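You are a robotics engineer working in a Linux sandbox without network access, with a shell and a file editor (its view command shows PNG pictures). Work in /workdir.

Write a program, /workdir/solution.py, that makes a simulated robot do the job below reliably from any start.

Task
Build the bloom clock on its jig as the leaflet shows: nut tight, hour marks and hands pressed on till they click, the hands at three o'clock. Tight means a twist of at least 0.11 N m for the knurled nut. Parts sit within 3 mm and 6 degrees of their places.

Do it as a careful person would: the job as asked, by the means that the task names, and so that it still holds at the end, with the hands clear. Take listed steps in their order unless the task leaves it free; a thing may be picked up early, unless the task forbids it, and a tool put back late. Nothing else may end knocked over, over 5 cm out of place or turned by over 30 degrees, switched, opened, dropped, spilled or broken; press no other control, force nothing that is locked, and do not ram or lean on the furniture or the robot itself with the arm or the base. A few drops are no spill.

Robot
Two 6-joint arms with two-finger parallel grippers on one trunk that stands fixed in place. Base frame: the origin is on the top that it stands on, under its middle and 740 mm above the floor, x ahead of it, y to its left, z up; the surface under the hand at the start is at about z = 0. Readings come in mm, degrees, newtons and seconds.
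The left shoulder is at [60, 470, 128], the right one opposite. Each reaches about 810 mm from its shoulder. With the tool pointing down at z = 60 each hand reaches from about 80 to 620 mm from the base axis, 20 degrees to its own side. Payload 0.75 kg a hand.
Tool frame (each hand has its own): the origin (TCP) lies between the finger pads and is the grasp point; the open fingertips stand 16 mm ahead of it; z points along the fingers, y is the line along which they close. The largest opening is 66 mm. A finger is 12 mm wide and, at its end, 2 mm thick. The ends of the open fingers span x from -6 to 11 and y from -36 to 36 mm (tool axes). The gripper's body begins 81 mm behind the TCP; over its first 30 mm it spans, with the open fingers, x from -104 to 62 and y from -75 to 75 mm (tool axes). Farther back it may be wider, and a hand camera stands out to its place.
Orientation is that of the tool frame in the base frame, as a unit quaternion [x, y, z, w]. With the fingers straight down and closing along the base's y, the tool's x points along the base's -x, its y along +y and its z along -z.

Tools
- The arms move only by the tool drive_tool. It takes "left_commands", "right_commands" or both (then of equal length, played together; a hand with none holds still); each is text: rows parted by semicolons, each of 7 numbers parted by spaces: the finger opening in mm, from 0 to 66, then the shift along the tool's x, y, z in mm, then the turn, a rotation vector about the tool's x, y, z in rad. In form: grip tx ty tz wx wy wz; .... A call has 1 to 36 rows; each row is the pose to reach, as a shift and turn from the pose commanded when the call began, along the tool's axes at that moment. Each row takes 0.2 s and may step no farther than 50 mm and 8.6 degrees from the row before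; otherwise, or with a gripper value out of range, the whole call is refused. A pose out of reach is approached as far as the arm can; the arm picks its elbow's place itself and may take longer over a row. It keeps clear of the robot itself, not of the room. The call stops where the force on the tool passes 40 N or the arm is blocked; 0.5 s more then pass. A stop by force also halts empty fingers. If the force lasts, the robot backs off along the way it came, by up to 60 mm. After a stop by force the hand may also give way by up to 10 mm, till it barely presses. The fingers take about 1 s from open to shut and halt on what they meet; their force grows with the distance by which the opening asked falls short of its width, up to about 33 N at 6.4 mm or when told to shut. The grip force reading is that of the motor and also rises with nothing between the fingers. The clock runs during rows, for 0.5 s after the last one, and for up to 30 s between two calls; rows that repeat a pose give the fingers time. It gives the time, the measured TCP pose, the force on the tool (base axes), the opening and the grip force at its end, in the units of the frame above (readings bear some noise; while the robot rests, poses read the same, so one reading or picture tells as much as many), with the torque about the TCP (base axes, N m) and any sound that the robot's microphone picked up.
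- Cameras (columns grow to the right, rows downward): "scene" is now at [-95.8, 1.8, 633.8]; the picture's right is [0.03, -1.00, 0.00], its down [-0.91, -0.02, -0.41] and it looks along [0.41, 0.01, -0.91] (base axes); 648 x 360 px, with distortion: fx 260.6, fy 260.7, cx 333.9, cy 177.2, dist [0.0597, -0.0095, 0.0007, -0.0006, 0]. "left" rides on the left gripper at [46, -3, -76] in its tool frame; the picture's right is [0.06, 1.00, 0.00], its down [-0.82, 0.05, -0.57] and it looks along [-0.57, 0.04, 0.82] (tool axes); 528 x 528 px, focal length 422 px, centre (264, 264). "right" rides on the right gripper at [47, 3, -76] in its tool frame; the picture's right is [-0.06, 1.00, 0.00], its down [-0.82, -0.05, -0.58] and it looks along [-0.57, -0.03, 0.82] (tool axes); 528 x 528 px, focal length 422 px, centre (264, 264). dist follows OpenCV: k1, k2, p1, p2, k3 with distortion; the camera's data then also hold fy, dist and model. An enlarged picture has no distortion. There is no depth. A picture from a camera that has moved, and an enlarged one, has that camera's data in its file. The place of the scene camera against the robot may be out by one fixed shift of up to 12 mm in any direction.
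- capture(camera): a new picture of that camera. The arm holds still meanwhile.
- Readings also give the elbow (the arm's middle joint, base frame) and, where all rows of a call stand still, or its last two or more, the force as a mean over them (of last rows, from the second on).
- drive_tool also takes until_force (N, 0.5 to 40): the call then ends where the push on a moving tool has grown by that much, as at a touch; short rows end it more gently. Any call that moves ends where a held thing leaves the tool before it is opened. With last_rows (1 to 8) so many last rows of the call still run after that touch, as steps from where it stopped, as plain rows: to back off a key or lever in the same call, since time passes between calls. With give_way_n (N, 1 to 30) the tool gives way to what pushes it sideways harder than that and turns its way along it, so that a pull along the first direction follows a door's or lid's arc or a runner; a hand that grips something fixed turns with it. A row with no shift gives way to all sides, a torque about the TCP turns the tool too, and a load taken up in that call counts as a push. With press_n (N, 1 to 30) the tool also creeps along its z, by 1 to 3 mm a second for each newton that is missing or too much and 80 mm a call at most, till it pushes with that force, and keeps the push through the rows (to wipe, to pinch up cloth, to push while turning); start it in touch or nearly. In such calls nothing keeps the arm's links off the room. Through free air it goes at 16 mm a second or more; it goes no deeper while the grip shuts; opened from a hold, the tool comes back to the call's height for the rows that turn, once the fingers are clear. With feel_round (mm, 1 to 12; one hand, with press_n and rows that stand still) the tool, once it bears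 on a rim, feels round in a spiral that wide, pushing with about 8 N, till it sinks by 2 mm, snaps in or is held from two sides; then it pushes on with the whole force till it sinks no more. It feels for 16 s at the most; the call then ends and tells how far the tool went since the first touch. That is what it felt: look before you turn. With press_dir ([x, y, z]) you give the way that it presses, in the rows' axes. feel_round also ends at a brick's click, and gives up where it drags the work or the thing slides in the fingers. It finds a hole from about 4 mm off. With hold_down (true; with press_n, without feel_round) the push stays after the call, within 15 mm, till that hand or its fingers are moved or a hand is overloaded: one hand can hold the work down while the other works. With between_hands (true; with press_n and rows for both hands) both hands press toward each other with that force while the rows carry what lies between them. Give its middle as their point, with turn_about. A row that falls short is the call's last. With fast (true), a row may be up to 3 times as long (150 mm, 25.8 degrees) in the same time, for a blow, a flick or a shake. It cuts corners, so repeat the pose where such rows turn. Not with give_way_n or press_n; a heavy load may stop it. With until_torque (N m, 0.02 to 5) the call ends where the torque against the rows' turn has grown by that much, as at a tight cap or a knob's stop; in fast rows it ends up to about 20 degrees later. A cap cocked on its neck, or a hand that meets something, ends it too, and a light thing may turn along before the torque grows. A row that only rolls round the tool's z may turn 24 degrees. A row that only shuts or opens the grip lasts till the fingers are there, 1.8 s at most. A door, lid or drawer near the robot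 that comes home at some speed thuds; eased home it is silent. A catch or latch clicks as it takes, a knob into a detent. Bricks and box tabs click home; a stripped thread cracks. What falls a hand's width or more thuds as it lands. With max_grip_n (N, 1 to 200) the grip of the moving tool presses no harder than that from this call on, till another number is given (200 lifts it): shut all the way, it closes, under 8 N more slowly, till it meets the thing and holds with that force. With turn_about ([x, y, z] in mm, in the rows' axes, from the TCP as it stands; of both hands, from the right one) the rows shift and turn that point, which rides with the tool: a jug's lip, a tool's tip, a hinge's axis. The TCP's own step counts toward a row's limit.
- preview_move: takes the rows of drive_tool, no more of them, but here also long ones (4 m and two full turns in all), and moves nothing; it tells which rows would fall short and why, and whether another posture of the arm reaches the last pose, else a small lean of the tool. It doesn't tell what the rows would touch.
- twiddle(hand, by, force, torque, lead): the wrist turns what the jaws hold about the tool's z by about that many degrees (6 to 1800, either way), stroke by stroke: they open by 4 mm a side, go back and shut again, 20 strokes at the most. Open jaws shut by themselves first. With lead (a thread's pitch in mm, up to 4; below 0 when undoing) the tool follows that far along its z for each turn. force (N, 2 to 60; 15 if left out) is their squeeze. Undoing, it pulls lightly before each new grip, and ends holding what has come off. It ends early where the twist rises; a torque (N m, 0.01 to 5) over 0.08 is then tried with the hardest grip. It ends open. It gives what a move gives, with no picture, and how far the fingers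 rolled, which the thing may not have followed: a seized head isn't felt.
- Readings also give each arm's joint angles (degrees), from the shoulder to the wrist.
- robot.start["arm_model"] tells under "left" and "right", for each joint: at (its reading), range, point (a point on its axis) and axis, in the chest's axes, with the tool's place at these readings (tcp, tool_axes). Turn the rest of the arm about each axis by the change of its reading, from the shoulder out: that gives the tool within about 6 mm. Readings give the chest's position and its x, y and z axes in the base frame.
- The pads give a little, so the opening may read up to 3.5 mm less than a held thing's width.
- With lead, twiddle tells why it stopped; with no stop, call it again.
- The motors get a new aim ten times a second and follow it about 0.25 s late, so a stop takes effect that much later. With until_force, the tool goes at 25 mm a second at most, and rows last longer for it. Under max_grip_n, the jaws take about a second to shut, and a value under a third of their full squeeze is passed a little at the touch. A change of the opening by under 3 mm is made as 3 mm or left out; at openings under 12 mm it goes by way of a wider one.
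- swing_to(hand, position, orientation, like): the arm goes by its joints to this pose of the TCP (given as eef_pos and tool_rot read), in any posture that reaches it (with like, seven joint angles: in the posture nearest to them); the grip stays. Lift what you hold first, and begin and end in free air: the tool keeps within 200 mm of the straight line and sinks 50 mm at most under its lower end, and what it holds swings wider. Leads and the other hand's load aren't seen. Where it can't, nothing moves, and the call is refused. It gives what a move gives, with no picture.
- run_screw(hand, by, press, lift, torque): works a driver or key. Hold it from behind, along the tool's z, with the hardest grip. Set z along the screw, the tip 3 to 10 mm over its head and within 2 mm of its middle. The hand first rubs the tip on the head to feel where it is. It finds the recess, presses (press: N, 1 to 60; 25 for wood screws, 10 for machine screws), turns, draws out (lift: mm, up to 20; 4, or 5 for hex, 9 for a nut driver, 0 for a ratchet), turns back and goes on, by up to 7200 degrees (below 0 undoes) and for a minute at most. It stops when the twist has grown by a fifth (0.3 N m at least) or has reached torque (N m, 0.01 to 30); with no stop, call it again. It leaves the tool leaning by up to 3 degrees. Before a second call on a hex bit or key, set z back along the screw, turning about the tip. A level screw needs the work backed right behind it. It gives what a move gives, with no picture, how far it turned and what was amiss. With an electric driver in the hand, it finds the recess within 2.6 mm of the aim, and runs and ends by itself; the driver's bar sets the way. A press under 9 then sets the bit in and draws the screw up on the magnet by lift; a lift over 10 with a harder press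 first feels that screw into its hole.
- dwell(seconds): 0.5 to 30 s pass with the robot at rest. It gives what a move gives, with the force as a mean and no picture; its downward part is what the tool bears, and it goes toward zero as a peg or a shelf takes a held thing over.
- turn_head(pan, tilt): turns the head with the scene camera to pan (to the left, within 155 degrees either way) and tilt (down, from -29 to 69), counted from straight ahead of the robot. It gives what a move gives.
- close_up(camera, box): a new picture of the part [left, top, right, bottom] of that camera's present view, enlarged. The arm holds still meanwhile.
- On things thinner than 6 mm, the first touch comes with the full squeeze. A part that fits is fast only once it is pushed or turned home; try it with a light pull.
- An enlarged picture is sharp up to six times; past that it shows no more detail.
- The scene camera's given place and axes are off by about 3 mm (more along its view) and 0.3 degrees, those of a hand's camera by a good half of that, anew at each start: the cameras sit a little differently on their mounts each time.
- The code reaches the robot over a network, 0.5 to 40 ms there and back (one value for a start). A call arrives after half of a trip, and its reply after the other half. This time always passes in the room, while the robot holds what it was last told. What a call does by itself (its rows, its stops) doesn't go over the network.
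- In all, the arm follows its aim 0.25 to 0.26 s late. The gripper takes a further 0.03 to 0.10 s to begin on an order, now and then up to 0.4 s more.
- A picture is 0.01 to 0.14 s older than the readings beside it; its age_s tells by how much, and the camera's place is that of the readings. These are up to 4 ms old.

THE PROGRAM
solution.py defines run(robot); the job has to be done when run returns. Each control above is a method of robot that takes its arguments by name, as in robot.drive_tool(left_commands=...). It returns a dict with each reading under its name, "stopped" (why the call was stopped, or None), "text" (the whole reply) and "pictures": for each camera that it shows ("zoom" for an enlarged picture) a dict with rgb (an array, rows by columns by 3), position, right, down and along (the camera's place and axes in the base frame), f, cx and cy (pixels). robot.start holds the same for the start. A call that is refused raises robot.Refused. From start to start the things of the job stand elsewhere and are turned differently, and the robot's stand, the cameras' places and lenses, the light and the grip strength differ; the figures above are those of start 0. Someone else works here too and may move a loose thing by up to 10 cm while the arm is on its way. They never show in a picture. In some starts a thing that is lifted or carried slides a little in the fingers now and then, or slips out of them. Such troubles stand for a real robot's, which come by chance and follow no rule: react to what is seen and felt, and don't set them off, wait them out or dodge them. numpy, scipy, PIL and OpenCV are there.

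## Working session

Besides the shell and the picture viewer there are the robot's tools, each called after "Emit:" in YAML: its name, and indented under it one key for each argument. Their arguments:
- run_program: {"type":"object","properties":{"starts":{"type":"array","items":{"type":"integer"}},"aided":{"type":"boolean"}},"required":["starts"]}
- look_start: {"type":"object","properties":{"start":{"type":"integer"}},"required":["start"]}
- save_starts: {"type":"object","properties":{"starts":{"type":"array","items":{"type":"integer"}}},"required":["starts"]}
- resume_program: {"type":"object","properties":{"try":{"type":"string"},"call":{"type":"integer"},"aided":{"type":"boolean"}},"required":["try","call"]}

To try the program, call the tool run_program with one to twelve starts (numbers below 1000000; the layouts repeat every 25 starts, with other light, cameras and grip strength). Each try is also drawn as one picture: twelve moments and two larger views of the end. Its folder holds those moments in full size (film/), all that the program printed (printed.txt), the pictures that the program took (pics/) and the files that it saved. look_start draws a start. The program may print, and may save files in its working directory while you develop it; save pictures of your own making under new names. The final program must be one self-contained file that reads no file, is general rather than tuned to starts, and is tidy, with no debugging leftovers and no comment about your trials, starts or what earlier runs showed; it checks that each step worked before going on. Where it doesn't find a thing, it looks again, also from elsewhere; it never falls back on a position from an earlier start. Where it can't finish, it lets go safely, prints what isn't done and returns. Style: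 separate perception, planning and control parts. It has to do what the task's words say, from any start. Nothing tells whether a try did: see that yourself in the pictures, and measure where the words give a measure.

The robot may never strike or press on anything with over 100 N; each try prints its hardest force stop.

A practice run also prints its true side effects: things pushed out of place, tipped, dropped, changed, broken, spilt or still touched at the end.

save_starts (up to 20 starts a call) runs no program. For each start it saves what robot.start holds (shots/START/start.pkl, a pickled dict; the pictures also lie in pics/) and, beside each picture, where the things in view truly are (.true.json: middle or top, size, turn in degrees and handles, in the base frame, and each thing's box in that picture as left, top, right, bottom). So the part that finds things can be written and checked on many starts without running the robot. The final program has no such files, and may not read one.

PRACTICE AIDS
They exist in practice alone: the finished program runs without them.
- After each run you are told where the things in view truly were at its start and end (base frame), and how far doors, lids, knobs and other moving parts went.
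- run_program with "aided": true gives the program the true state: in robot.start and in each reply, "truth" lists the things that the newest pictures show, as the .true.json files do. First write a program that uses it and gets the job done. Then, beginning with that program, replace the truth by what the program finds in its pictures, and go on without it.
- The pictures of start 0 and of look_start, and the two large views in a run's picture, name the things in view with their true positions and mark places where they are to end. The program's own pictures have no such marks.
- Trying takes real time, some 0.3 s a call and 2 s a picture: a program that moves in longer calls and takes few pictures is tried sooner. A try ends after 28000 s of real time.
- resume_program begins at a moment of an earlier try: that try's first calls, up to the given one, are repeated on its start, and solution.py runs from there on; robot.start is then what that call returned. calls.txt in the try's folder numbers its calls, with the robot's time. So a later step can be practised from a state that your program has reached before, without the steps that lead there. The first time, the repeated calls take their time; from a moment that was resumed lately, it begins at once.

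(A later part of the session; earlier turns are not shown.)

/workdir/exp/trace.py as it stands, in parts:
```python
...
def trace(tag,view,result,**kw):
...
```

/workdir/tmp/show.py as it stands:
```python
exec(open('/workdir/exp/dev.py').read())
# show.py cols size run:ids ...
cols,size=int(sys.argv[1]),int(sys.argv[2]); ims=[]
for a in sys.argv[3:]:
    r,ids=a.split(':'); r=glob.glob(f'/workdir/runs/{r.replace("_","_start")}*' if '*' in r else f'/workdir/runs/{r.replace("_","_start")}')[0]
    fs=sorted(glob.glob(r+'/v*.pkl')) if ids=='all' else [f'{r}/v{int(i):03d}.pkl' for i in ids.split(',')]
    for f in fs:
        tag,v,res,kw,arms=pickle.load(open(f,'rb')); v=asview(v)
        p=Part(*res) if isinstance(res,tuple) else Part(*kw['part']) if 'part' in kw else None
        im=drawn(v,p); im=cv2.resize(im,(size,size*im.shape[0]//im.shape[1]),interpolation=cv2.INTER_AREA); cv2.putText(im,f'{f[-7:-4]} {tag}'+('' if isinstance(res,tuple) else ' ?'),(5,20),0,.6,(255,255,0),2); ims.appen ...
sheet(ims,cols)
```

```bash
cd /workdir; awk '/checkpoint washer/,/checkpoint measuring the face/' runs/043_start8/trace.txt | cut -c1-190; awk '$1>300 && $1<445' runs/043_start8/drive.txt | cut -c1-230 | awk 'NR%1==0' | tail -n 75
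```

```text
== checkpoint washer call 183 t=198.9
 27 t=203 survey n=[8. 4. 0. 1. 1. 1. 0.] board=[ 348.59 -285.3     0.  ]
 28 t=203 shaft movement [303.1  -63.16  40.  ] tilt 0.0 [(0.96, 'wa', 0)] d=[-0.08  0.07  0.  ] [0. 0. 0.] share=0.89
 29 t=215 face off=[ 0.01 -0.01  0.01] turn=[ 0.01 -0.   -0.  ] z=50.97
 30 t=229 face off=[-1.57  1.51  0.39] turn=[ 1.8   1.09 -0.08] z=125.39
 31 t=231 face off=[ 0.49 -0.76  1.23] turn=[-0.75 -0.35 -0.11] z=98.23
 32 t=232 face off=[-0.29 -0.04 -0.54] turn=[0.32 0.2  0.19] z=96.46
 33 t=235 face off=[-0.01  0.03  0.34] turn=[ 0.23  0.03 -0.13] z=82.84
 34 t=244 face off=[ 0.45 -0.09  1.76] turn=[0.05 0.11 0.24] z=65.26
== checkpoint face call 224 t=245.1
 35 t=254 survey n=[8. 4. 0. 1. 1. 1. 0.] board=[ 348.59 -285.3    -0.  ]
 36 t=259 examine nut [ 146.76 -264.48    0.  ] tilt 0.0 [(0.98, 'nu', 0), ('free', 0.98, 0.98, (0.1))] d=[-0.12  0.27  0.  ] [0. 0. 0.]
 37 t=261 hover nut [ 147.   -264.78    0.  ] tilt 0.0 [(0.98, 'nu', 0)] d=[ 0.24 -0.29  0.  ] [0. 0. 0.] lean=0.23 pitch=0.0
 38 t=267 settle ok=1.0 secs=4.5 miss=[-0.16  0.06  0.36]
 39 t=268 gripped opening=20.6 off=[-0.1   0.01  0.38]
 40 t=271 held nut [ 147.66 -264.83   26.6 ] tilt 0.7 [(0.98, 'nu', 1)] d=[ 0.1  -0.15  0.28] [0.04 0.55 0.  ]
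 41 t=274 held nut [313.33 -49.22 106.19] tilt 0.8 [(0.98, 'nu', 1)] d=[ 0.12  0.04 -0.05] [-0.52 -0.42 -0.  ]
 42 t=274 shaft movement [303.44 -63.41  40.  ] tilt 0.0 [(0.98, 'nu', 1)] d=[ 0.26 -0.19  0.  ] [0. 0. 0.] share=0.96
 43 t=276 settle ok=1.0 secs=0.0 miss=[ 0.18 -0.01 -1.21]
 44 t=285 settle ok=1.0 secs=6.8 miss=[ 0.03 -0.35 -2.59]
 45 t=287 sunk off=[-0.36  0.02  5.81]
 46 t=291 left nut [302.92 -63.17  71.1 ] tilt 0.0 [(0.95, 'nu', 0)] d=[-0.52  0.24  0.  ] [0. 0. 0.]
== checkpoint nut call 273 t=291.7
 47 t=298 nut nut [303.34 -62.91  70.67] tilt 0.3 [(0.97, 'nu', 0)] d=[ 0.42  0.26 -0.43] [ 0.04  0.3  -0.  ]
 48 t=304 settle ok=1.0 secs=3.6 miss=[-0.25 -0.19 -0.58]
 49 t=317 nut nut [303.15 -62.95  69.93] tilt 0.3 [(0.95, 'nu', 0)] d=[-0.19 -0.04  0.09] [0.04 0.   0.  ]
 50 t=319 settle ok=1.0 secs=2.3 miss=[-0.16 -0.29 -0.29]
 51 t=334 nut nut [303.27 -62.96  69.14] tilt 0.2 [(0.94, 'nu', 0)] d=[ 0.12 -0.01  0.04] [-0.32 -0.37 -0.  ]
 52 t=334 settle ok=1.0 secs=0.0 miss=[ 0.36 -0.15 -0.78]
 53 t=350 nut nut [303.45 -62.59  68.18] tilt 0.2 [(0.92, 'nu', 0)] d=[ 0.18  0.37 -0.13] [ 0.22  0.26 -0.  ]
 54 t=352 settle ok=1.0 secs=2.3 miss=[ 0.11 -0.12 -0.28]
 55 t=368 nut nut [303.5  -62.53  67.22] tilt 0.3 [(0.95, 'nu', 0)] d=[ 0.05  0.06 -0.14] [0.2  0.04 0.  ]
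 56 t=379 settle ok=1.0 secs=10.9 miss=[-0.13  0.72 -0.39]
== checkpoint screwing the nut down call 329 t=395.2
 57 t=399 square yaw=-22.95
 58 t=409 face off=[-0.07 -0.05  0.1 ] turn=[ 0. -0.  0.] z=65.25
 59 t=420 TROUBLE why=an arm was stopped: stopped in row 10 (right hand): the force on the tool passed its limit at 40 N (the readings are from after the stop); the commanded pose is now the
 60 t=442 square yaw=-1.18
== checkpoint squaring the face call 352 t=443.7
 61 t=453 nut nut [303.18 -63.1   66.64] tilt 0.2 [(0.92, 'nu', 0)] d=[-0.31 -0.57  0.25] [-0.13 -0.05  0.  ]
 62 t=457 settle ok=1.0 secs=2.3 miss=[ 0.27 -0.39 -0.7 ]
 63 t=470 nut nut [303.31 -62.85  65.43] tilt 0.3 [(0.94, 'nu', 0)] d=[ 0.12  0.26 -0.37] [ 0.22 -0.08  0.  ]
 64 t=472 settle ok=1.0 secs=1.2 miss=[-0.13  0.17 -0.25]
 65 t=487 nut nut [303.71 -62.57  64.55] tilt 0.5 [(0.97, 'nu', 0)] d=[ 0.4   0.27 -0.05] [ 0.04  0.24 -0.  ]
 66 t=489 settle ok=1.0 secs=2.3 miss=[-0.28 -0.34 -0.21]
 67 t=494 met h=-0.66
 68 t=496 twist q=-71.34 tq=[-0.1  -0.11  0.08]
 69 t=497 twist q=-70.94 tq=[-0.02 -0.19  0.09]
 70 t=498 twist q=-70.57 tq=[-0.26  0.02  0.13]
 71 t=499 twist q=-70.05 tq=[-0.24  0.01  0.15]
 72 t=500 twist q=-69.9 tq=[ 0.04 -0.13  0.08]
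 73 t=502 twist q=-69.65 tq=[ 0.19 -0.16  0.15]
 74 t=503 twist q=-69.54 tq=[ 0.26 -0.21  0.19]
 75 t=504 twist q=-69.03 tq=[ 0.15 -0.12  0.24]
== checkpoint tightening the nut call 393 t=508.8
 76 t=569 face p=[303.4  -62.68  65.  ] yaw=-2.32 m=[303.44 -63.41  40.  ]
== checkpoint measuring the face call 407 t=570.1
300.2 r n=7 [303.82 -63.16  91.96] q=[  58.7   26.    79.2    0.2   74.6 -150.4] F=[1.  3.4 0.1] op=30.7 gf=0.1  
301.3 r n=3 [302.43 -62.76  91.55] q=[  58.8   26.    79.4    0.2   74.5 -150.4] F=[ 1.2  1.5 -0.7] op=30.7 gf=0.0  
302.6 r n=3 [302.39 -62.17  90.4 ] q=[  58.8   26.    79.6    0.4   74.1 -150.3] F=[2.8 5.5 1.4] op=30.7 gf=0.1  
303.8 r n=3 [303.5  -62.75  90.75] q=[  58.7   26.    79.5    0.2   74.2 -150. ] F=[ 2.1  2.2 -1.2] op=30.7 gf=0.0  
304.9 r n=2 [303.5  -62.75  90.75] q=[  58.7   26.    79.5    0.2   74.2 -150. ] F=[ 0.8  2.1 -0.6] op=20.6 gf=33.3  
305.6 r n=1 [303.4  -62.76  90.55] q=[  58.7   26.    79.5    0.2   74.1 -150. ] F=[-0.7  0.3  4.9] op=20.6 gf=33.3  
311.6 r n=25 [303.09 -62.17  89.82] q=[ 58.8  26.2  79.5   0.3  74.1 149.1] F=[-1.3 -3.1  3. ] op=20.6 gf=32.5  
312.4 r n=1 [302.89 -62.37  89.92] q=[ 58.8  26.1  79.6   0.3  74.1 149.3] F=[-4.  -6.6  0.8] op=20.6 gf=33.3  
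313.5 r n=2 [303.1  -62.68  90.42] q=[ 58.7  26.1  79.4   0.3  74.3 149.1] F=[-4.8 -6.2 -3.7] op=30.7 gf=0.1  
316.9 r n=14 [303.48 -62.16  91.  ] q=[  58.7   26.1   79.3    0.4   74.3 -149.6] F=[4.  5.9 1.3] op=30.7 gf=0.2  
318.0 r n=3 [303.49 -62.38  90.01] q=[  58.7   26.2   79.3    0.4   74.3 -149.4] F=[4.6 6.4 2.4] op=30.7 gf=0.0  
319.2 r n=3 [303.29 -62.68  89.71] q=[  58.7   26.2   79.5    0.4   74.2 -149.4] F=[1.6 3.6 0.8] op=30.7 gf=0.0  
320.3 r n=2 [303.49 -62.78  89.82] q=[  58.7   26.2   79.4    0.4   74.2 -149.5] F=[-2.3 -1.8  0.1] op=20.4 gf=32.8  
321.0 r n=1 [303.49 -62.68  89.62] q=[  58.7   26.2   79.4    0.4   74.2 -149.5] F=[-4.4 -7.2  4.2] op=20.4 gf=32.9  
329.0 r n=25 [302.99 -62.49  88.91] q=[ 58.7  26.3  79.4   0.4  74.2 149.3] F=[-2.6 -5.3  1.9] op=20.4 gf=32.6  
329.7 r n=1 [303.09 -62.49  89.02] q=[ 58.7  26.3  79.4   0.4  74.3 149.6] F=[0.1 1.  0.3] op=20.4 gf=32.7  
330.8 r n=2 [303.   -62.59  89.12] q=[ 58.7  26.3  79.4   0.4  74.3 149.5] F=[ 1.3  0.  -2. ] op=30.2 gf=0.0  
334.2 r n=14 [302.91 -62.79  89.42] q=[  58.7   26.2   79.4    0.4   74.4 -149.6] F=[ 0.8  0.9 -0.4] op=30.2 gf=0.1  
335.3 r n=2 [302.9  -63.01  89.31] q=[  58.7   26.3   79.4    0.4   74.5 -150.1] F=[-1.9 -3.4  0.2] op=20.4 gf=33.2  
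336.1 r n=1 [302.92 -62.99  89.14] q=[  58.8   26.3   79.4    0.3   74.4 -150.1] F=[-4.  -6.6  2.7] op=20.4 gf=33.2  
344.4 r n=25 [303.3  -62.51  88.41] q=[ 58.7  26.5  79.2   0.4  74.5 149.2] F=[-0.6 -0.3  5.4] op=20.4 gf=33.3  
345.1 r n=1 [303.4  -62.51  88.51] q=[ 58.7  26.5  79.2   0.4  74.5 149.3] F=[0.7 1.8 0.9] op=20.4 gf=33.5  
346.2 r n=2 [303.4  -62.61  88.61] q=[ 58.7  26.5  79.2   0.4  74.5 149.3] F=[0.3 1.3 0.2] op=30.2 gf=0.0  
349.6 r n=14 [303.71 -62.59  88.84] q=[  58.7   26.4   79.2    0.3   74.5 -149.5] F=[ 1.9  3.8 -0.3] op=30.2 gf=0.0  
350.8 r n=3 [303.81 -63.    87.95] q=[  58.7   26.5   79.2    0.3   74.5 -149.6] F=[-2.7 -3.1 -1.2] op=30.2 gf=0.1  
351.9 r n=3 [303.32 -62.39  87.96] q=[  58.8   26.5   79.2    0.2   74.4 -149.6] F=[-2.3 -2.2 -1.3] op=30.2 gf=0.0  
353.2 r n=2 [303.42 -62.39  87.96] q=[  58.8   26.5   79.2    0.2   74.4 -149.6] F=[-1.  -2.1 -0.3] op=20.4 gf=33.6  
353.9 r n=1 [303.42 -62.08  87.86] q=[  58.8   26.6   79.1    0.2   74.5 -149.6] F=[ -8.4 -13.    1.1] op=20.4 gf=33.0  
362.7 r n=25 [303.11 -61.92  84.35] q=[ 58.8  27.   79.2   0.2  74.3 149.2] F=[2.9 3.6 2.4] op=20.9 gf=32.7  
363.4 r n=1 [303.2  -62.02  84.25] q=[ 58.8  27.   79.2   0.2  74.3 149.3] F=[-3.8 -4.9  0. ] op=20.9 gf=33.3  
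364.5 r n=2 [303.02 -62.34  84.55] q=[ 58.8  27.1  79.    0.3  74.6 149.1] F=[-4.3 -6.7 -3.5] op=29.8 gf=0.1  
368.1 r n=14 [303.78 -61.52  85.12] q=[  58.7   27.    79.     0.4   74.4 -150.4] F=[1.4 2.7 0.8] op=29.8 gf=0.0  
369.2 r n=3 [304.11 -63.34  86.44] q=[  58.6   26.8   79.1    0.3   74.7 -150.4] F=[ 7.4 10.1  1.4] op=29.8 gf=0.1  
370.4 r n=3 [303.6  -63.14  86.22] q=[  58.6   26.7   79.2    0.4   74.5 -150.6] F=[2.8 5.7 0.1] op=29.8 gf=0.0  
371.5 r n=3 [302.81 -62.22  86.33] q=[  58.8   26.7   79.2    0.4   74.4 -150.4] F=[3.1 5.5 0.8] op=29.8 gf=0.0  
372.6 r n=3 [304.01 -63.24  86.64] q=[  58.6   26.8   79.1    0.3   74.7 -150.4] F=[-4.  -6.6 -3.8] op=29.8 gf=0.1  
373.8 r n=3 [303.51 -61.9   87.74] q=[  58.8   26.7   78.9    0.3   74.6 -150.3] F=[-4.6 -8.5 -3.5] op=29.8 gf=0.0  
374.9 r n=3 [304.41 -62.41  86.55] q=[  58.6   26.9   78.9    0.3   74.7 -150.5] F=[ 1.1  0.3 -1. ] op=29.8 gf=0.1  
376.0 r n=3 [303.91 -61.91  86.65] q=[  58.7   26.9   78.8    0.3   74.7 -150.4] F=[-2.3 -5.4 -3.7] op=29.8 gf=0.0  
377.2 r n=3 [304.01 -61.81  86.85] q=[  58.7   27.    78.7    0.3   74.8 -150.4] F=[-2.6 -3.4 -3.6] op=29.8 gf=0.1  
379.0 r n=3 [303.67 -63.01  87.1 ] q=[  58.8   26.9   78.7    0.1   75.1 -150.4] F=[ 1.3 -0.2 -1.2] op=29.8 gf=0.0  
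380.1 r n=2 [303.57 -62.91  87.2 ] q=[  58.8   26.9   78.7    0.1   75.1 -150.4] F=[-2.  -2.5  0.7] op=20.9 gf=33.2  
380.9 r n=1 [303.57 -62.8   87.02] q=[  58.8   26.9   78.8   -0.    75.  -150.3] F=[-4.2 -7.2  2.1] op=20.9 gf=32.6  
390.2 r n=26 [303.75 -62.43  85.88] q=[ 58.7  27.1  78.6   0.2  75.1 149. ] F=[-2.8 -4.9  3.5] op=20.9 gf=33.5  
390.9 r n=1 [303.85 -62.43  85.98] q=[ 58.7  27.1  78.6   0.2  75.1 149.1] F=[4.4 5.4 1.3] op=20.9 gf=33.2  
392.1 r n=2 [303.85 -62.43  85.98] q=[ 58.7  27.1  78.6   0.2  75.1 149.1] F=[2.2 3.4 1. ] op=29.8 gf=0.0  
394.2 r n=8 [304.23 -62.36 113.14] q=[ 58.6  26.   75.2   0.3  79.8 148.9] F=[-2.1 -3.1 -2.9] op=29.8 gf=0.1  
399.2 r n=17 [ 296.63 -373.97  298.38] q=[ 21.2 -17.6  94.9   0.3 102.9  21.4] F=[-0.3  0.9 -3. ] op=29.8 gf=0.1  
404.4 l n=19 [300.33  39.83 101.5 ] q=[-56.   15.6  97.5 -17.9  46.1  42. ] F=[ 3.1 -3.3  0.4] op=49.9 gf=0.0  
409.2 r n=21 [ 306.92 -166.31  103.52] q=[ 40.2   1.8 116.8  28.2  48.4 -68.4] F=[-0.7  0.1 -1.9] op=49.9 gf=0.1  
411.6 l n=9 [300.47  41.    62.41] q=[-55.8  18.6 101.4 -20.8  39.3  45.8] F=[-2.7  4.  -1.8] op=49.9 gf=0.0  
411.6 r n=9 [ 307.07 -165.44   63.03] q=[ 40.3   6.1 120.3  32.1  41.4 -73.9] F=[2.9 2.  0.1] op=49.9 gf=0.1  
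414.0 l n=8 [300.12  31.36  61.13] q=[-56.6  20.   99.4 -20.2  39.7  44.9] F=[ 6.3 -8.5 -0.6] op=49.9 gf=0.0  
414.0 r n=8 [ 306.75 -156.31   62.  ] q=[ 41.6   7.2 119.   31.5  41.2 -72.2] F=[-0.2  0.8 -0.7] op=49.9 gf=0.6  
416.1 l n=8 [297.91  31.07  60.88] q=[-56.8  20.   99.4 -20.2  39.9  44.2] F=[ 1.7  3.8 -1.2] op=50.2 gf=0.3  
416.1 r n=8 [ 305.72 -154.99   62.58] q=[ 41.8   7.1 119.   31.7  41.  -71.8] F=[ 1.3 -3.4 -0.6] op=49.9 gf=0.6  
419.8 l n=14 [282.61  32.57  62.03] q=[-62.1  17.  104.   -5.9  33.6  14.9] F=[-2.2  3.7 -2.6] op=49.9 gf=0.1  ['stops so far: 1, the hardest at 40 N']
420.5 r n=14 [ 324.33 -157.43   58.24] q=[ 37.6  14.2 109.4  31.3  54.3 -87.9] F=[-4.9 -3.5 -3.5] op=46.8 gf=0.1  ['stops so far: 1, the hardest at 40 N']
422.2 l n=5 [264.35  21.99  63.13] q=[-66.5  16.9 104.1   2.7  32.9  -3.7] F=[-0.8  3.8 -0.2] op=49.9 gf=0.1  ['stops so far: 1, the hardest at 40 N']
422.2 r n=5 [ 343.39 -147.51   66.83] q=[ 36.8  16.8 103.6  30.9  57.6 -95.7] F=[ -5.9 -11.9  -0.5] op=49.9 gf=0.0  ['stops so far: 1, the hardest at 40 N']
424.4 l n=8 [263.31  21.69  62.18] q=[-66.8  17.  104.2   3.6  32.7  -5.3] F=[ 3.5 -6.8  2.1] op=49.9 gf=0.0  ['stops so far: 1, the hardest at 40 N']
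424.4 r n=8 [ 344.12 -147.75   67.8 ] q=[ 36.6  17.  103.2  30.9  58.1 -95.4] F=[-8.8 -6.4 -0.3] op=49.7 gf=0.1  ['stops so far: 1, the hardest at 40 N']
426.5 l n=8 [258.24  29.42  60.39] q=[-66.9  15.8 106.4   3.1  31.9  -5.1] F=[ 1.  -2.  -0.7] op=49.9 gf=0.0  ['stops so far: 1, the hardest at 40 N']
426.5 r n=8 [ 347.51 -155.17   66.06] q=[ 35.4  17.  103.6  31.1  58.5 -97. ] F=[-9.3 -5.2 -0.6] op=49.7 gf=0.1  ['stops so far: 1, the hardest at 40 N']
429.1 l n=9 [258.27  29.69 100.55] q=[-67.   12.1 103.1   2.9  38.8  -4.5] F=[ 1.  -6.3 -0.4] op=49.9 gf=0.2  ['stops so far: 1, the hardest at 40 N']
429.1 r n=9 [ 349.07 -154.03  101.6 ] q=[ 35.5  14.5  99.7  28.9  64.4 -92.5] F=[ 2.4  2.5 -2.6] op=49.7 gf=0.2  ['stops so far: 1, the hardest at 40 N']
431.4 r n=9 [ 349.4  -153.58  145.41] q=[ 35.5  11.7  94.7  27.4  71.2 -88.7] F=[ 2.3  0.8 -1.8] op=49.7 gf=0.0  ['stops so far: 1, the hardest at 40 N']
433.7 l n=9 [258.04  29.91 144.78] q=[-67.2   9.   98.4   3.   46.7  -4.7] F=[ 4.  -6.7  1.1] op=49.9 gf=0.1  ['stops so far: 1, the hardest at 40 N']
437.3 l n=15 [306.23 375.37 300.38] q=[-21.6 -17.8  94.2   0.2 103.2 -21.4] F=[ 0.  -0.6 -2. ] op=49.9 gf=0.2  ['stops so far: 1, the hardest at 40 N']
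442.5 r n=23 [ 298.87 -374.61  300.77] q=[ 20.8 -17.2  94.1   0.4 103.2  20.9] F=[6.1 2.9 5.3] op=49.7 gf=0.1  ['stops so far: 1, the hardest at 40 N']
```

```bash
cd /workdir; python3 tmp/show.py 3 400 043_8:47,49,51,53,55,61
```

```text
(no output)
```

View /workdir/tmp/a.png

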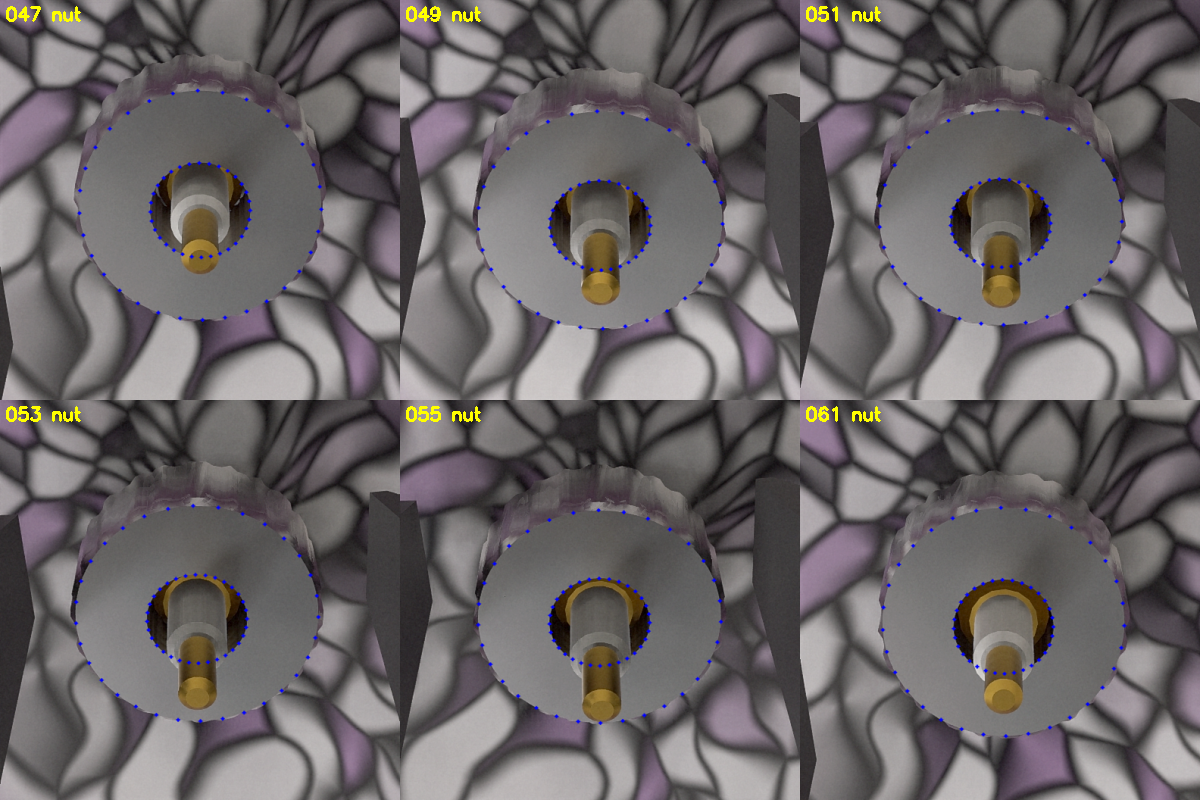

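```bash
cd /workdir; sed -n '/^26[0-9] /p;/^27[0-9] /p' runs/043_start13/trace.txt | cut -c1-170; awk '$1>1310 && $1<1345' runs/043_start13/drive.txt | cut -c1-130; head -8 runs/043_start9/trace.txt | cut -c1-200;  awk '$1>125 && $1<160' runs/043_start9/drive.txt | cut -c1-130 | head
```

```text
260 t=1291 examine hour hand [ 220.64 -298.21    0.  ] tilt 0.0 [(0.95, 'ho', 0), (0.95, 'ho', 0), (0.95, 'ho', 0), (0.95, 'ho', 0), ('free', 0.95, 0.95, (-0.2))] d=[ 0.7
261 t=1296 hover hour hand [ 220.66 -298.04    0.  ] tilt 0.0 [(0.94, 'ho', 0)] d=[0.02 0.17 0.  ] [0.   0.   0.04] lean=9.98 pitch=10.0
262 t=1302 settle ok=1.0 secs=3.4 miss=[ 0.23 -0.15 -0.02]
263 t=1303 gripped opening=12.7 off=[ 0.26  0.13 -0.08]
264 t=1305 held hour hand [ 219.77 -298.79   26.69] tilt 0.3 [(0.92, 'ho', 0)] d=[-0.06  0.14 -0.09] [-0.03 -0.21  0.06]
265 t=1314 held hour hand [337.63 -57.97 101.73] tilt 0.0 [(0.95, 'ho', 0)] d=[-0.06  0.01 -0.14] [ 0.07  0.15 -0.06]
266 t=1314 shaft movement [356.15 -61.06  40.  ] tilt 0.0 [(0.95, 'ho', 0)] d=[ 0.18 -0.71  0.  ] [0. 0. 0.] share=0.94
267 t=1316 settle ok=1.0 secs=0.0 miss=[-0.29 -0.24 -3.52]
268 t=1338 settle ok=0.0 secs=20.2 miss=[ 0.26  0.41 -4.14]
269 t=1338 TROUBLE why=an arm does not come to rest where it should
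270 t=1341 held hour hand [355.69 -61.64 131.88] tilt 0.6 [(0.95, 'ho', 1)] d=[ 0.04 -0.    0.24] [-0.01  0.26  0.04]
271 t=1342 held hour hand [336.17 -57.5  102.97] tilt 0.2 [(0.94, 'ho', 0)] d=[-0.   -0.   -0.14] [ 0.28 -0.   -0.09]
272 t=1342 shaft movement [356.16 -60.86  40.  ] tilt 0.0 [(0.94, 'ho', 0)] d=[0.01 0.2  0.  ] [0. 0. 0.] share=0.94
273 t=1347 settle ok=1.0 secs=2.3 miss=[-0.28  0.02 -3.  ]
274 t=1350 settle ok=1.0 secs=2.3 miss=[-0.07 -0.31 -4.94]
275 t=1352 sunk off=[-0.39 -0.4   6.58]
276 t=1358 sunk off=[-0.16 -0.97  0.83]
277 t=1358 held hour hand [355.82 -61.88  75.57] tilt 1.5 [0.8, 0.81] d=[-0.18 -0.05 -0.26] [-0.67 -0.33  0.3 ]
278 t=1362 push force=10.0 F=[-1.4 -2.2  4.6] p=[355.77 -61.81  73.67]
279 t=1362 pushed off=[-0.39 -0.95 -1.33] clicks=1.0
1314.5 r n=37 [332.32 -56.62 120.61] q=[  60.8   26.6   72.9  -10.    77.9 -103. ] F=[-1.7 -4.  -4.3] op=12.7 gf=25.2  
1316.5 r n=7 [351.14 -59.55 112.41] q=[  58.6   28.3   71.8   -9.7   76.8 -105.1] F=[ 0.5 -0.7 -2. ] op=12.7 gf=25.2  
1318.0 r n=5 [350.15 -61.14 104.53] q=[  58.7   28.3   73.3  -10.    75.5 -104.7] F=[-4.1 -5.5 -4.3] op=12.7 gf=24.6  
1319.2 r n=3 [351.56 -58.84 104.86] q=[  58.7   28.3   73.2  -10.    74.8 -104.7] F=[1.7 3.4 0.1] op=12.7 gf=25.0  
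1320.3 r n=3 [351.56 -58.94 104.86] q=[  58.7   28.3   73.2  -10.    74.8 -104.7] F=[-3.1 -3.4 -2.3] op=12.7 gf=25.1  
1321.5 r n=3 [350.06 -59.34 104.99] q=[  58.8   28.3   73.3  -10.    75.1 -104.8] F=[-4.3 -7.8 -4.6] op=12.7 gf=24.8  
1322.6 r n=3 [351.16 -60.24 105.18] q=[  58.7   28.2   73.4  -10.1   75.  -104.9] F=[-0.7  0.  -1.3] op=12.7 gf=24.7  
1323.8 r n=3 [350.86 -58.74 105.05] q=[  58.7   28.2   73.4   -9.9   74.6 -105.2] F=[3.6 6.7 0.3] op=12.7 gf=24.9  
1324.9 r n=3 [351.75 -59.14 105.06] q=[  58.6   28.3   73.2  -10.    74.8 -105.1] F=[3.4 5.  0.2] op=12.7 gf=24.7  
1326.0 r n=3 [350.17 -59.44 104.79] q=[  58.8   28.2   73.4  -10.1   74.9 -104.9] F=[ 4.9 10.3  3.3] op=12.7 gf=24.6  
1327.2 r n=3 [351.46 -60.24 104.98] q=[  58.7   28.2   73.4  -10.2   74.9 -105. ] F=[0.9 2.7 0.3] op=12.7 gf=25.4  
1329.1 r n=3 [350.27 -59.34 105.29] q=[  58.8   28.2   73.3  -10.1   75.  -105. ] F=[-5.9 -9.1 -4.8] op=12.7 gf=25.0  
1330.2 r n=3 [350.37 -59.24 105.49] q=[  58.8   28.2   73.2  -10.1   75.1 -105. ] F=[-1.2 -1.  -1.7] op=12.7 gf=24.8  
1331.4 r n=3 [350.27 -59.55 105.7 ] q=[  58.8   28.2   73.2  -10.1   75.2 -105. ] F=[-2.5 -4.1 -3.5] op=12.7 gf=25.5  
1332.5 r n=3 [350.17 -59.55 106.39] q=[  58.8   28.1   73.2  -10.1   75.2 -105. ] F=[ 0.2  0.8 -0.3] op=12.7 gf=25.2  
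1333.7 r n=3 [351.56 -59.04 106.65] q=[  58.7   28.1   73.2  -10.    74.8 -105.1] F=[ 1.8  1.  -0.2] op=12.7 gf=25.0  
1334.8 r n=3 [350.47 -58.85 106.56] q=[  58.8   28.1   73.3  -10.1   74.9 -105. ] F=[4.  6.1 0.9] op=12.7 gf=24.7  
1335.9 r n=3 [350.06 -60.24 105.71] q=[  58.8   28.2   73.2  -10.    75.4 -105. ] F=[-3.8 -5.2 -2.7] op=12.7 gf=24.8  
1337.1 r n=3 [350.46 -60.24 106.01] q=[  58.7   28.2   73.1  -10.    75.4 -105. ] F=[-1.  -1.2 -1.2] op=12.7 gf=25.3  
1338.2 r n=3 [350.46 -60.24 106.3 ] q=[  58.7   28.1   73.3  -10.1   75.3 -105. ] F=[ 1.7  1.5 -0.6] op=12.7 gf=25.2  
1340.6 r n=9 [350.24 -60.42 150.5 ] q=[  58.8   26.8   67.    -9.8   82.8 -106.4] F=[ 1.9  2.4 -1.9] op=12.7 gf=24.6  
1342.2 r n=5 [330.84 -56.03 121.75] q=[  61.    26.8   72.4  -10.1   78.5 -102.8] F=[-2.1 -5.7 -4.5] op=12.7 gf=24.6  
1344.3 r n=7 [349.15 -59.76 112.64] q=[  58.8   28.2   71.9   -9.7   77.1 -104.9] F=[-3.8 -4.6 -3.3] op=12.7 gf=25.2  
== checkpoint finding the kit call 81 t=123.7
  0 t=127 jig d=[ 0.15  0.03 -0.2 ] share=0.94
== checkpoint measuring the jig call 84 t=128.0
  1 t=131 survey n=[9. 3. 1. 1. 1. 1. 1.] board=[ 361.52 -280.42    0.36]
  2 t=136 examine movement [140.88 -59.67   0.  ] tilt 0.0 [(0.99, 'mo', 0), (0.99, 'mo', 0), (0.99, 'mo', 0), (0.99, 'mo', 0), ('free', 0.99, 0.99, (-0.0))] d=[-0.75 -0.05  0.  ] [0.   0.   0.88]
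  3 t=136 TROUBLE why=there is no free way
  4 t=149 survey n=[9. 3. 1. 1. 1. 1. 1.] board=[ 361.47 -280.37    0.37]
  5 t=159 hover movement [140.76 -59.21   0.  ] tilt 0.0 [(0.82, 'mo', 0)] d=[-0.12  0.45  0.  ] [ 0.    0.   -0.07] lean=0.08 pitch=0.0
126.9 r n=13 [294.76 -93.71 155.72] q=[57.6 17.8 79.8  0.2 82.6 -2.3] F=[-4.6 -6.  -5.3] op=49.9 gf=0.0  
131.2 r n=13 [ 297.79 -375.16  301.65] q=[ 21.4 -17.6  94.3   0.  103.   21.2] F=[1.5 2.  2.2] op=49.9 gf=0.1  
136.4 r n=15 [ 127.07 -112.7   103.38] q=[ 79.5  -3.1 119.6  -1.3  48.2   5. ] F=[0.9 7.4 1.5] op=49.9 gf=0.1  
145.8 r n=9 [ 126.94 -113.48  147.36] q=[ 79.4  -6.5 114.4  -1.   56.9   4.7] F=[ 1.   3.1 -0.4] op=20.0 gf=0.0  
149.4 r n=15 [ 296.51 -376.1   298.79] q=[ 21.2 -17.8  95.1   0.2 102.8  21.2] F=[-2.9 -0.9 -4.8] op=20.0 gf=0.1  
158.6 r n=19 [141.26 -55.52  63.86] q=[78.5 18.5 97.   0.1 64.3 -2.5] F=[ 1.7  6.9 -0.2] op=20.0 gf=0.0  
```

```bash
cd /workdir; grep -H "left the tool\|has slipped\|not between\|no longer where" runs/03[4-9]*/trace.txt runs/04*/trace.txt | sed 's/trace.txt//' | cut -c1-150; echo; awk '/checkpoint movement/,/checkpoint washer/' runs/043_start12/trace.txt | cut -c1-190; awk '$1>180 && $1<200' runs/043_start12/drive.txt | cut -c1-200; python3 - <<'E'
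import re,glob,numpy as np
for d in sorted(glob.glob('/workdir/runs/04[3-9]*')):
    for l in open(d+'/trace.txt'):
        if ' held ' in l and ' d=' in l:
            v=[float(x) for x in re.findall(r'-?\d+\.?\d*(?:e-?\d+)?',l.split(' d=')[1])]
            if np.linalg.norm(v[:3])>1.0 or np.linalg.norm(v[3:6])>3: print(d[-11:],l[:170].strip())
E
```

```text
runs/036_start0/:228 t=1049 TROUBLE why=the small mark is no longer where it was
runs/036_start0/:244 t=1121 TROUBLE why=the small mark is no longer where it was
runs/036_start0/:261 t=1196 TROUBLE why=the small mark is no longer where it was
runs/036_start0/:291 t=1352 TROUBLE why=the small mark is no longer where it was
runs/036_start4/: 40 t=282 TROUBLE why=the nut is no longer where it was
runs/036_start7/:286 t=1239 TROUBLE why=the minute hand is no longer where it was
runs/038_start5/:  8 t=148 TROUBLE why=the movement has slipped
runs/038_start5/: 29 t=237 TROUBLE why=an arm was stopped: stopped in row 5 (right hand): the held thing left the tool; the commanded pose is now the 
runs/038_start5/:223 t=1000 TROUBLE why=the small mark is no longer where it was
runs/038_start7/:251 t=1159 TROUBLE why=the minute hand is not between the fingers
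runs/038_start7/:260 t=1213 TROUBLE why=the minute hand is no longer where it was
runs/038_start7/:266 t=1248 TROUBLE why=the minute hand is not between the fingers
runs/038_start7/:272 t=1288 TROUBLE why=the minute hand is not between the fingers
runs/043_start12/: 18 t=188 TROUBLE why=an arm was stopped: stopped in row 17 (right hand): the held thing left the tool; the commanded pose is now th
runs/043_start12/:117 t=681 TROUBLE why=the large mark is no longer where it was
runs/043_start13/:145 t=816 TROUBLE why=the small mark is no longer where it was
runs/043_start2/:164 t=794 TROUBLE why=the small mark is no longer where it was

== checkpoint movement call 124 t=157.9
 12 t=161 survey n=[8. 4. 1. 1. 1. 1. 0.] board=[ 396.94 -290.05   -1.27]
 13 t=165 examine washer [ 395.16 -363.76   21.  ] tilt 0.0 [(1.0, 'wa', 0), ('free', 1.0, 1.0, (0.0))] d=[0.08 0.54 0.  ] [0. 0. 0.]
 14 t=168 hover washer [ 395.02 -363.87   21.  ] tilt 0.0 [(1.0, 'wa', 0)] d=[-0.14 -0.11  0.  ] [0. 0. 0.] lean=10.02 pitch=10.0
 15 t=178 settle ok=1.0 secs=8.1 miss=[-0.02  0.12 -0.53]
 16 t=180 gripped opening=24.8 off=[-0.35  0.21 -0.77]
 17 t=182 held washer [ 395.28 -362.76   47.65] tilt 0.9 [(1.0, 'wa', 1)] d=[ 0.17 -0.17 -0.12] [-0.09  0.8   0.  ]
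 18 t=188 TROUBLE why=an arm was stopped: stopped in row 17 (right hand): the held thing left the tool; the commanded pose is now the measured one
 19 t=195 survey n=[8. 4. 1. 1. 1. 1. 0.] board=[ 396.92 -290.09   -1.27]
 20 t=199 examine washer [ 366.27 -173.35    0.  ] tilt 0.0 [(1.0, 'wa', 0), ('free', 1.0, 1.0, (-0.5))] d=[-0.33  0.59  0.  ] [0. 0. 0.]
 21 t=202 hover washer [ 366.31 -173.59    0.  ] tilt 0.0 [(1.0, 'wa', 0)] d=[ 0.05 -0.23  0.  ] [0. 0. 0.] lean=10.11 pitch=10.0
 22 t=210 settle ok=1.0 secs=5.7 miss=[ 0.15  0.34 -0.39]
 23 t=212 gripped opening=23.8 off=[ 0.49 -0.31 -0.58]
 24 t=214 held washer [ 367.53 -171.02   23.45] tilt 2.7 [(1.0, 'wa', 3)] d=[ 0.66  2.45 -3.07] [-0.04 -2.73  0.  ]
 25 t=218 held washer [361.72 -46.13 104.77] tilt 0.4 [(1.0, 'wa', 0)] d=[ 0.03  0.05 -0.12] [ 0.12 -0.18  0.  ]
 26 t=218 shaft movement [353.11 -58.18  40.  ] tilt 0.0 [(1.0, 'wa', 0)] d=[-0.09 -0.09  0.  ] [0. 0. 0.] share=0.99
 27 t=221 settle ok=1.0 secs=1.2 miss=[-0.42 -0.55 -2.45]
 28 t=231 settle ok=1.0 secs=8.0 miss=[-0.49 -0.32 -5.39]
 29 t=233 sunk off=[ 0.46 -0.57 15.52]
 30 t=234 sunk off=[ 0.33 -0.42 14.45]
 31 t=240 sunk off=[0.54 0.79 9.58]
 32 t=241 sunk off=[0.69 0.62 6.88]
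 33 t=247 sunk off=[0.39 0.76 0.81]
 34 t=251 left washer [353.15 -58.28  56.  ] tilt 0.0 [(0.94, 'wa', 0)] d=[ 0.04 -0.1   0.  ] [0. 0. 0.]
== checkpoint washer call 215 t=251.9
182.1 r n=8 [ 396.27 -363.1    66.22] q=[ 20.7   2.2 120.   -7.3  49.9  40.9] F=[-0.4  0.7 -3.4] op=24.8 gf=8.2  
188.1 r n=22 [362.7  -49.19 129.81] q=[53.8 26.3 71.8  1.1 71.8 -5.5] F=[-4.8 -6.9 -3.4] op=0.0 gf=16.1  
190.4 r n=9 [362.14 -49.41 173.63] q=[53.9 25.5 64.7  1.  79.8 -5.4] F=[4.5 6.2 1.4] op=0.0 gf=15.6  
191.7 r n=2 [362.24 -49.22 173.73] q=[53.9 25.5 64.6  1.  79.9 -5.4] F=[ 2.2  3.5 -0.3] op=29.9 gf=0.0  
195.1 r n=14 [ 300.69 -377.43  299.39] q=[ 21.2 -17.8  94.5  -0.2 103.2  21.4] F=[6.8 0.7 4.3] op=29.9 gf=0.0  
199.3 r n=11 [ 341.94 -197.96   91.31] q=[ 43.9  11.  102.1  -0.1  66.7  -1.2] F=[ 2.2  2.7 -0.4] op=50.0 gf=0.1  
/043_start0 7 t=141 held movement [319.93 -41.91  60.76] tilt 1.4 [0.83, 0.85] d=[ 1.54  1.18 -2.22] [ 0.54 -1.3  -0.05]
/043_start0 43 t=277 held nut [ 255.58 -282.33   27.88] tilt 0.6 [(1.0, 'nu', 1)] d=[-0.55 -0.05  0.96] [-0.1   0.29 -0.  ]
/043_start0 97 t=615 held large mark [245.99 -43.6   77.8 ] tilt 0.8 [0.72, 0.68] d=[ 0.27  0.49 -1.85] [0.15 0.58 0.  ]
043_start10 225 t=1023 held small mark [ 490.86 -254.85   39.57] tilt 179.3 [(1.0, 'sm', 179)] d=[ 0.6  -1.01  0.27] [-0.43  0.3  -0.  ]
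043_start11 7 t=153 held movement [375.27 -95.33  59.82] tilt 0.7 [0.85, 0.88] d=[ 1.32  1.24 -2.41] [-0.03 -0.74  0.05]
043_start11 105 t=651 held large mark [300.31 -97.33  76.95] tilt 0.8 [0.74, 0.75] d=[ 0.22  0.49 -1.86] [-0.11  0.67  0.  ]
043_start11 253 t=1137 held minute hand [ 233.65 -439.15   26.86] tilt 0.6 [(1.0, 'mi', 1)] d=[ 0.73  0.   -0.75] [ 0.28 -0.56 -0.4 ]
043_start12 7 t=144 held movement [361.84 -74.25  62.83] tilt 0.2 [(0.91, 'mo', 0)] d=[-0.11 -0.09 -1.04] [ 0.11 -0.19  3.27]
043_start12 24 t=214 held washer [ 367.53 -171.02   23.45] tilt 2.7 [(1.0, 'wa', 3)] d=[ 0.66  2.45 -3.07] [-0.04 -2.73  0.  ]
043_start12 94 t=608 held large mark [289.51 -40.37  77.97] tilt 0.5 [0.72, 0.74] d=[ 0.31  0.44 -1.78] [ 0.03  0.7  -0.  ]
043_start12 223 t=1086 held small mark [325.39  19.14  79.28] tilt 0.4 [(0.91, 'sm', 0)] d=[ 0.06  0.04 -1.01] [-0.18 -0.44 -0.  ]
043_start13 7 t=151 held movement [359.97 -45.88  60.04] tilt 2.8 [0.86, 0.88] d=[ 0.51  2.   -4.69] [ 2.61 -0.63  1.88]
043_start13 85 t=582 held large mark [291.93 -44.2   81.98] tilt 19.1 [0.7, 0.74] d=[0.79 1.48 1.69] [ -0.48 -18.89   0.  ]
043_start13 86 t=589 held large mark [ 134.51 -113.35   18.96] tilt 19.1 [0.77, 1.0] d=[-0.49 -2.11 -1.  ] [ 0.36 18.91  0.02]
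043_start13 118 t=708 held large mark [ 528.97 -197.49   25.69] tilt 0.8 [(0.97, 'la', 1)] d=[0.76 0.35 0.73] [0.11 0.55 0.  ]
043_start13 119 t=712 held large mark [ 367.21 -127.56   77.26] tilt 0.4 [(0.97, 'la', 0)] d=[ 0.07  0.01 -1.2 ] [-0.19 -0.25  0.  ]
043_start13 210 t=1050 held small mark [326.5   15.35  80.72] tilt 0.6 [(0.95, 'sm', 1)] d=[-0.04 -0.01 -1.09] [-0.05  0.55 -0.  ]
/043_start2 86 t=530 held large mark [249.53 -48.55  80.14] tilt 19.5 [0.72, 0.77] d=[0.72 1.72 1.55] [  0.59 -19.62   0.13]
/043_start2 87 t=534 held large mark [ 136.   -131.94   19.35] tilt 19.5 [0.79, 0.96] d=[-0.41 -2.19 -0.97] [-0.57 19.51 -0.16]
/043_start2 94 t=564 held large mark [245.86 -50.12  78.47] tilt 0.7 [0.74, 0.77] d=[ 0.26  0.46 -1.87] [ 0.11  0.75 -0.  ]
/043_start2 233 t=1049 held small mark [ 124.61 -150.18   26.47] tilt 102.8 [0.7, 0.9] d=[2.71 0.04 0.46] [ 0.79 12.65 -0.03]
/043_start2 268 t=1186 held minute hand [ 281.74 -459.41   26.97] tilt 1.6 [(0.92, 'mi', 2)] d=[ 0.07 -0.3  -1.05] [-0.02 -1.29 -0.5 ]
/043_start8 6 t=123 held movement [ 139.26 -186.96   26.83] tilt 0.7 [(0.94, 'mo', 1)] d=[ 0.79  0.67 -0.84] [ 0.11 -0.6   0.16]
/043_start8 95 t=632 held large mark [235.08 -42.25  78.87] tilt 10.7 [0.7, 0.79] d=[ 0.79  1.53 -1.03] [ -1.62 -10.37  -0.1 ]
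/043_start8 96 t=634 held large mark [235.37 -41.75  81.73] tilt 10.3 [0.79, 0.95] d=[-0.6  -1.33  1.16] [ 1.3  10.36  0.18]
/043_start9 98 t=655 held large mark [249.26 -40.88  78.13] tilt 0.6 [0.75, 0.81] d=[ 0.32  0.46 -1.75] [0.06 0.65 0.  ]
/043_start9 223 t=1102 held small mark [ 364.61 -145.1    33.58] tilt 90.0 [(0.98, 'sm', 90)] d=[-0.43  0.85  3.06] [ 0.21 -2.74 -0.  ]
/043_start9 258 t=1241 held minute hand [ 320.59 -398.99   26.47] tilt 0.2 [(0.97, 'mi', 0)] d=[-0.09  0.14 -1.14] [ 0.23  0.02 -0.24]
```

```bash
cd /workdir; python3 tmp/show.py 4 380 043_0:97,7 043_13:85,7 043_8:95 043_9:98 043_2:233 043_12:7
```

```text
(no output)
```

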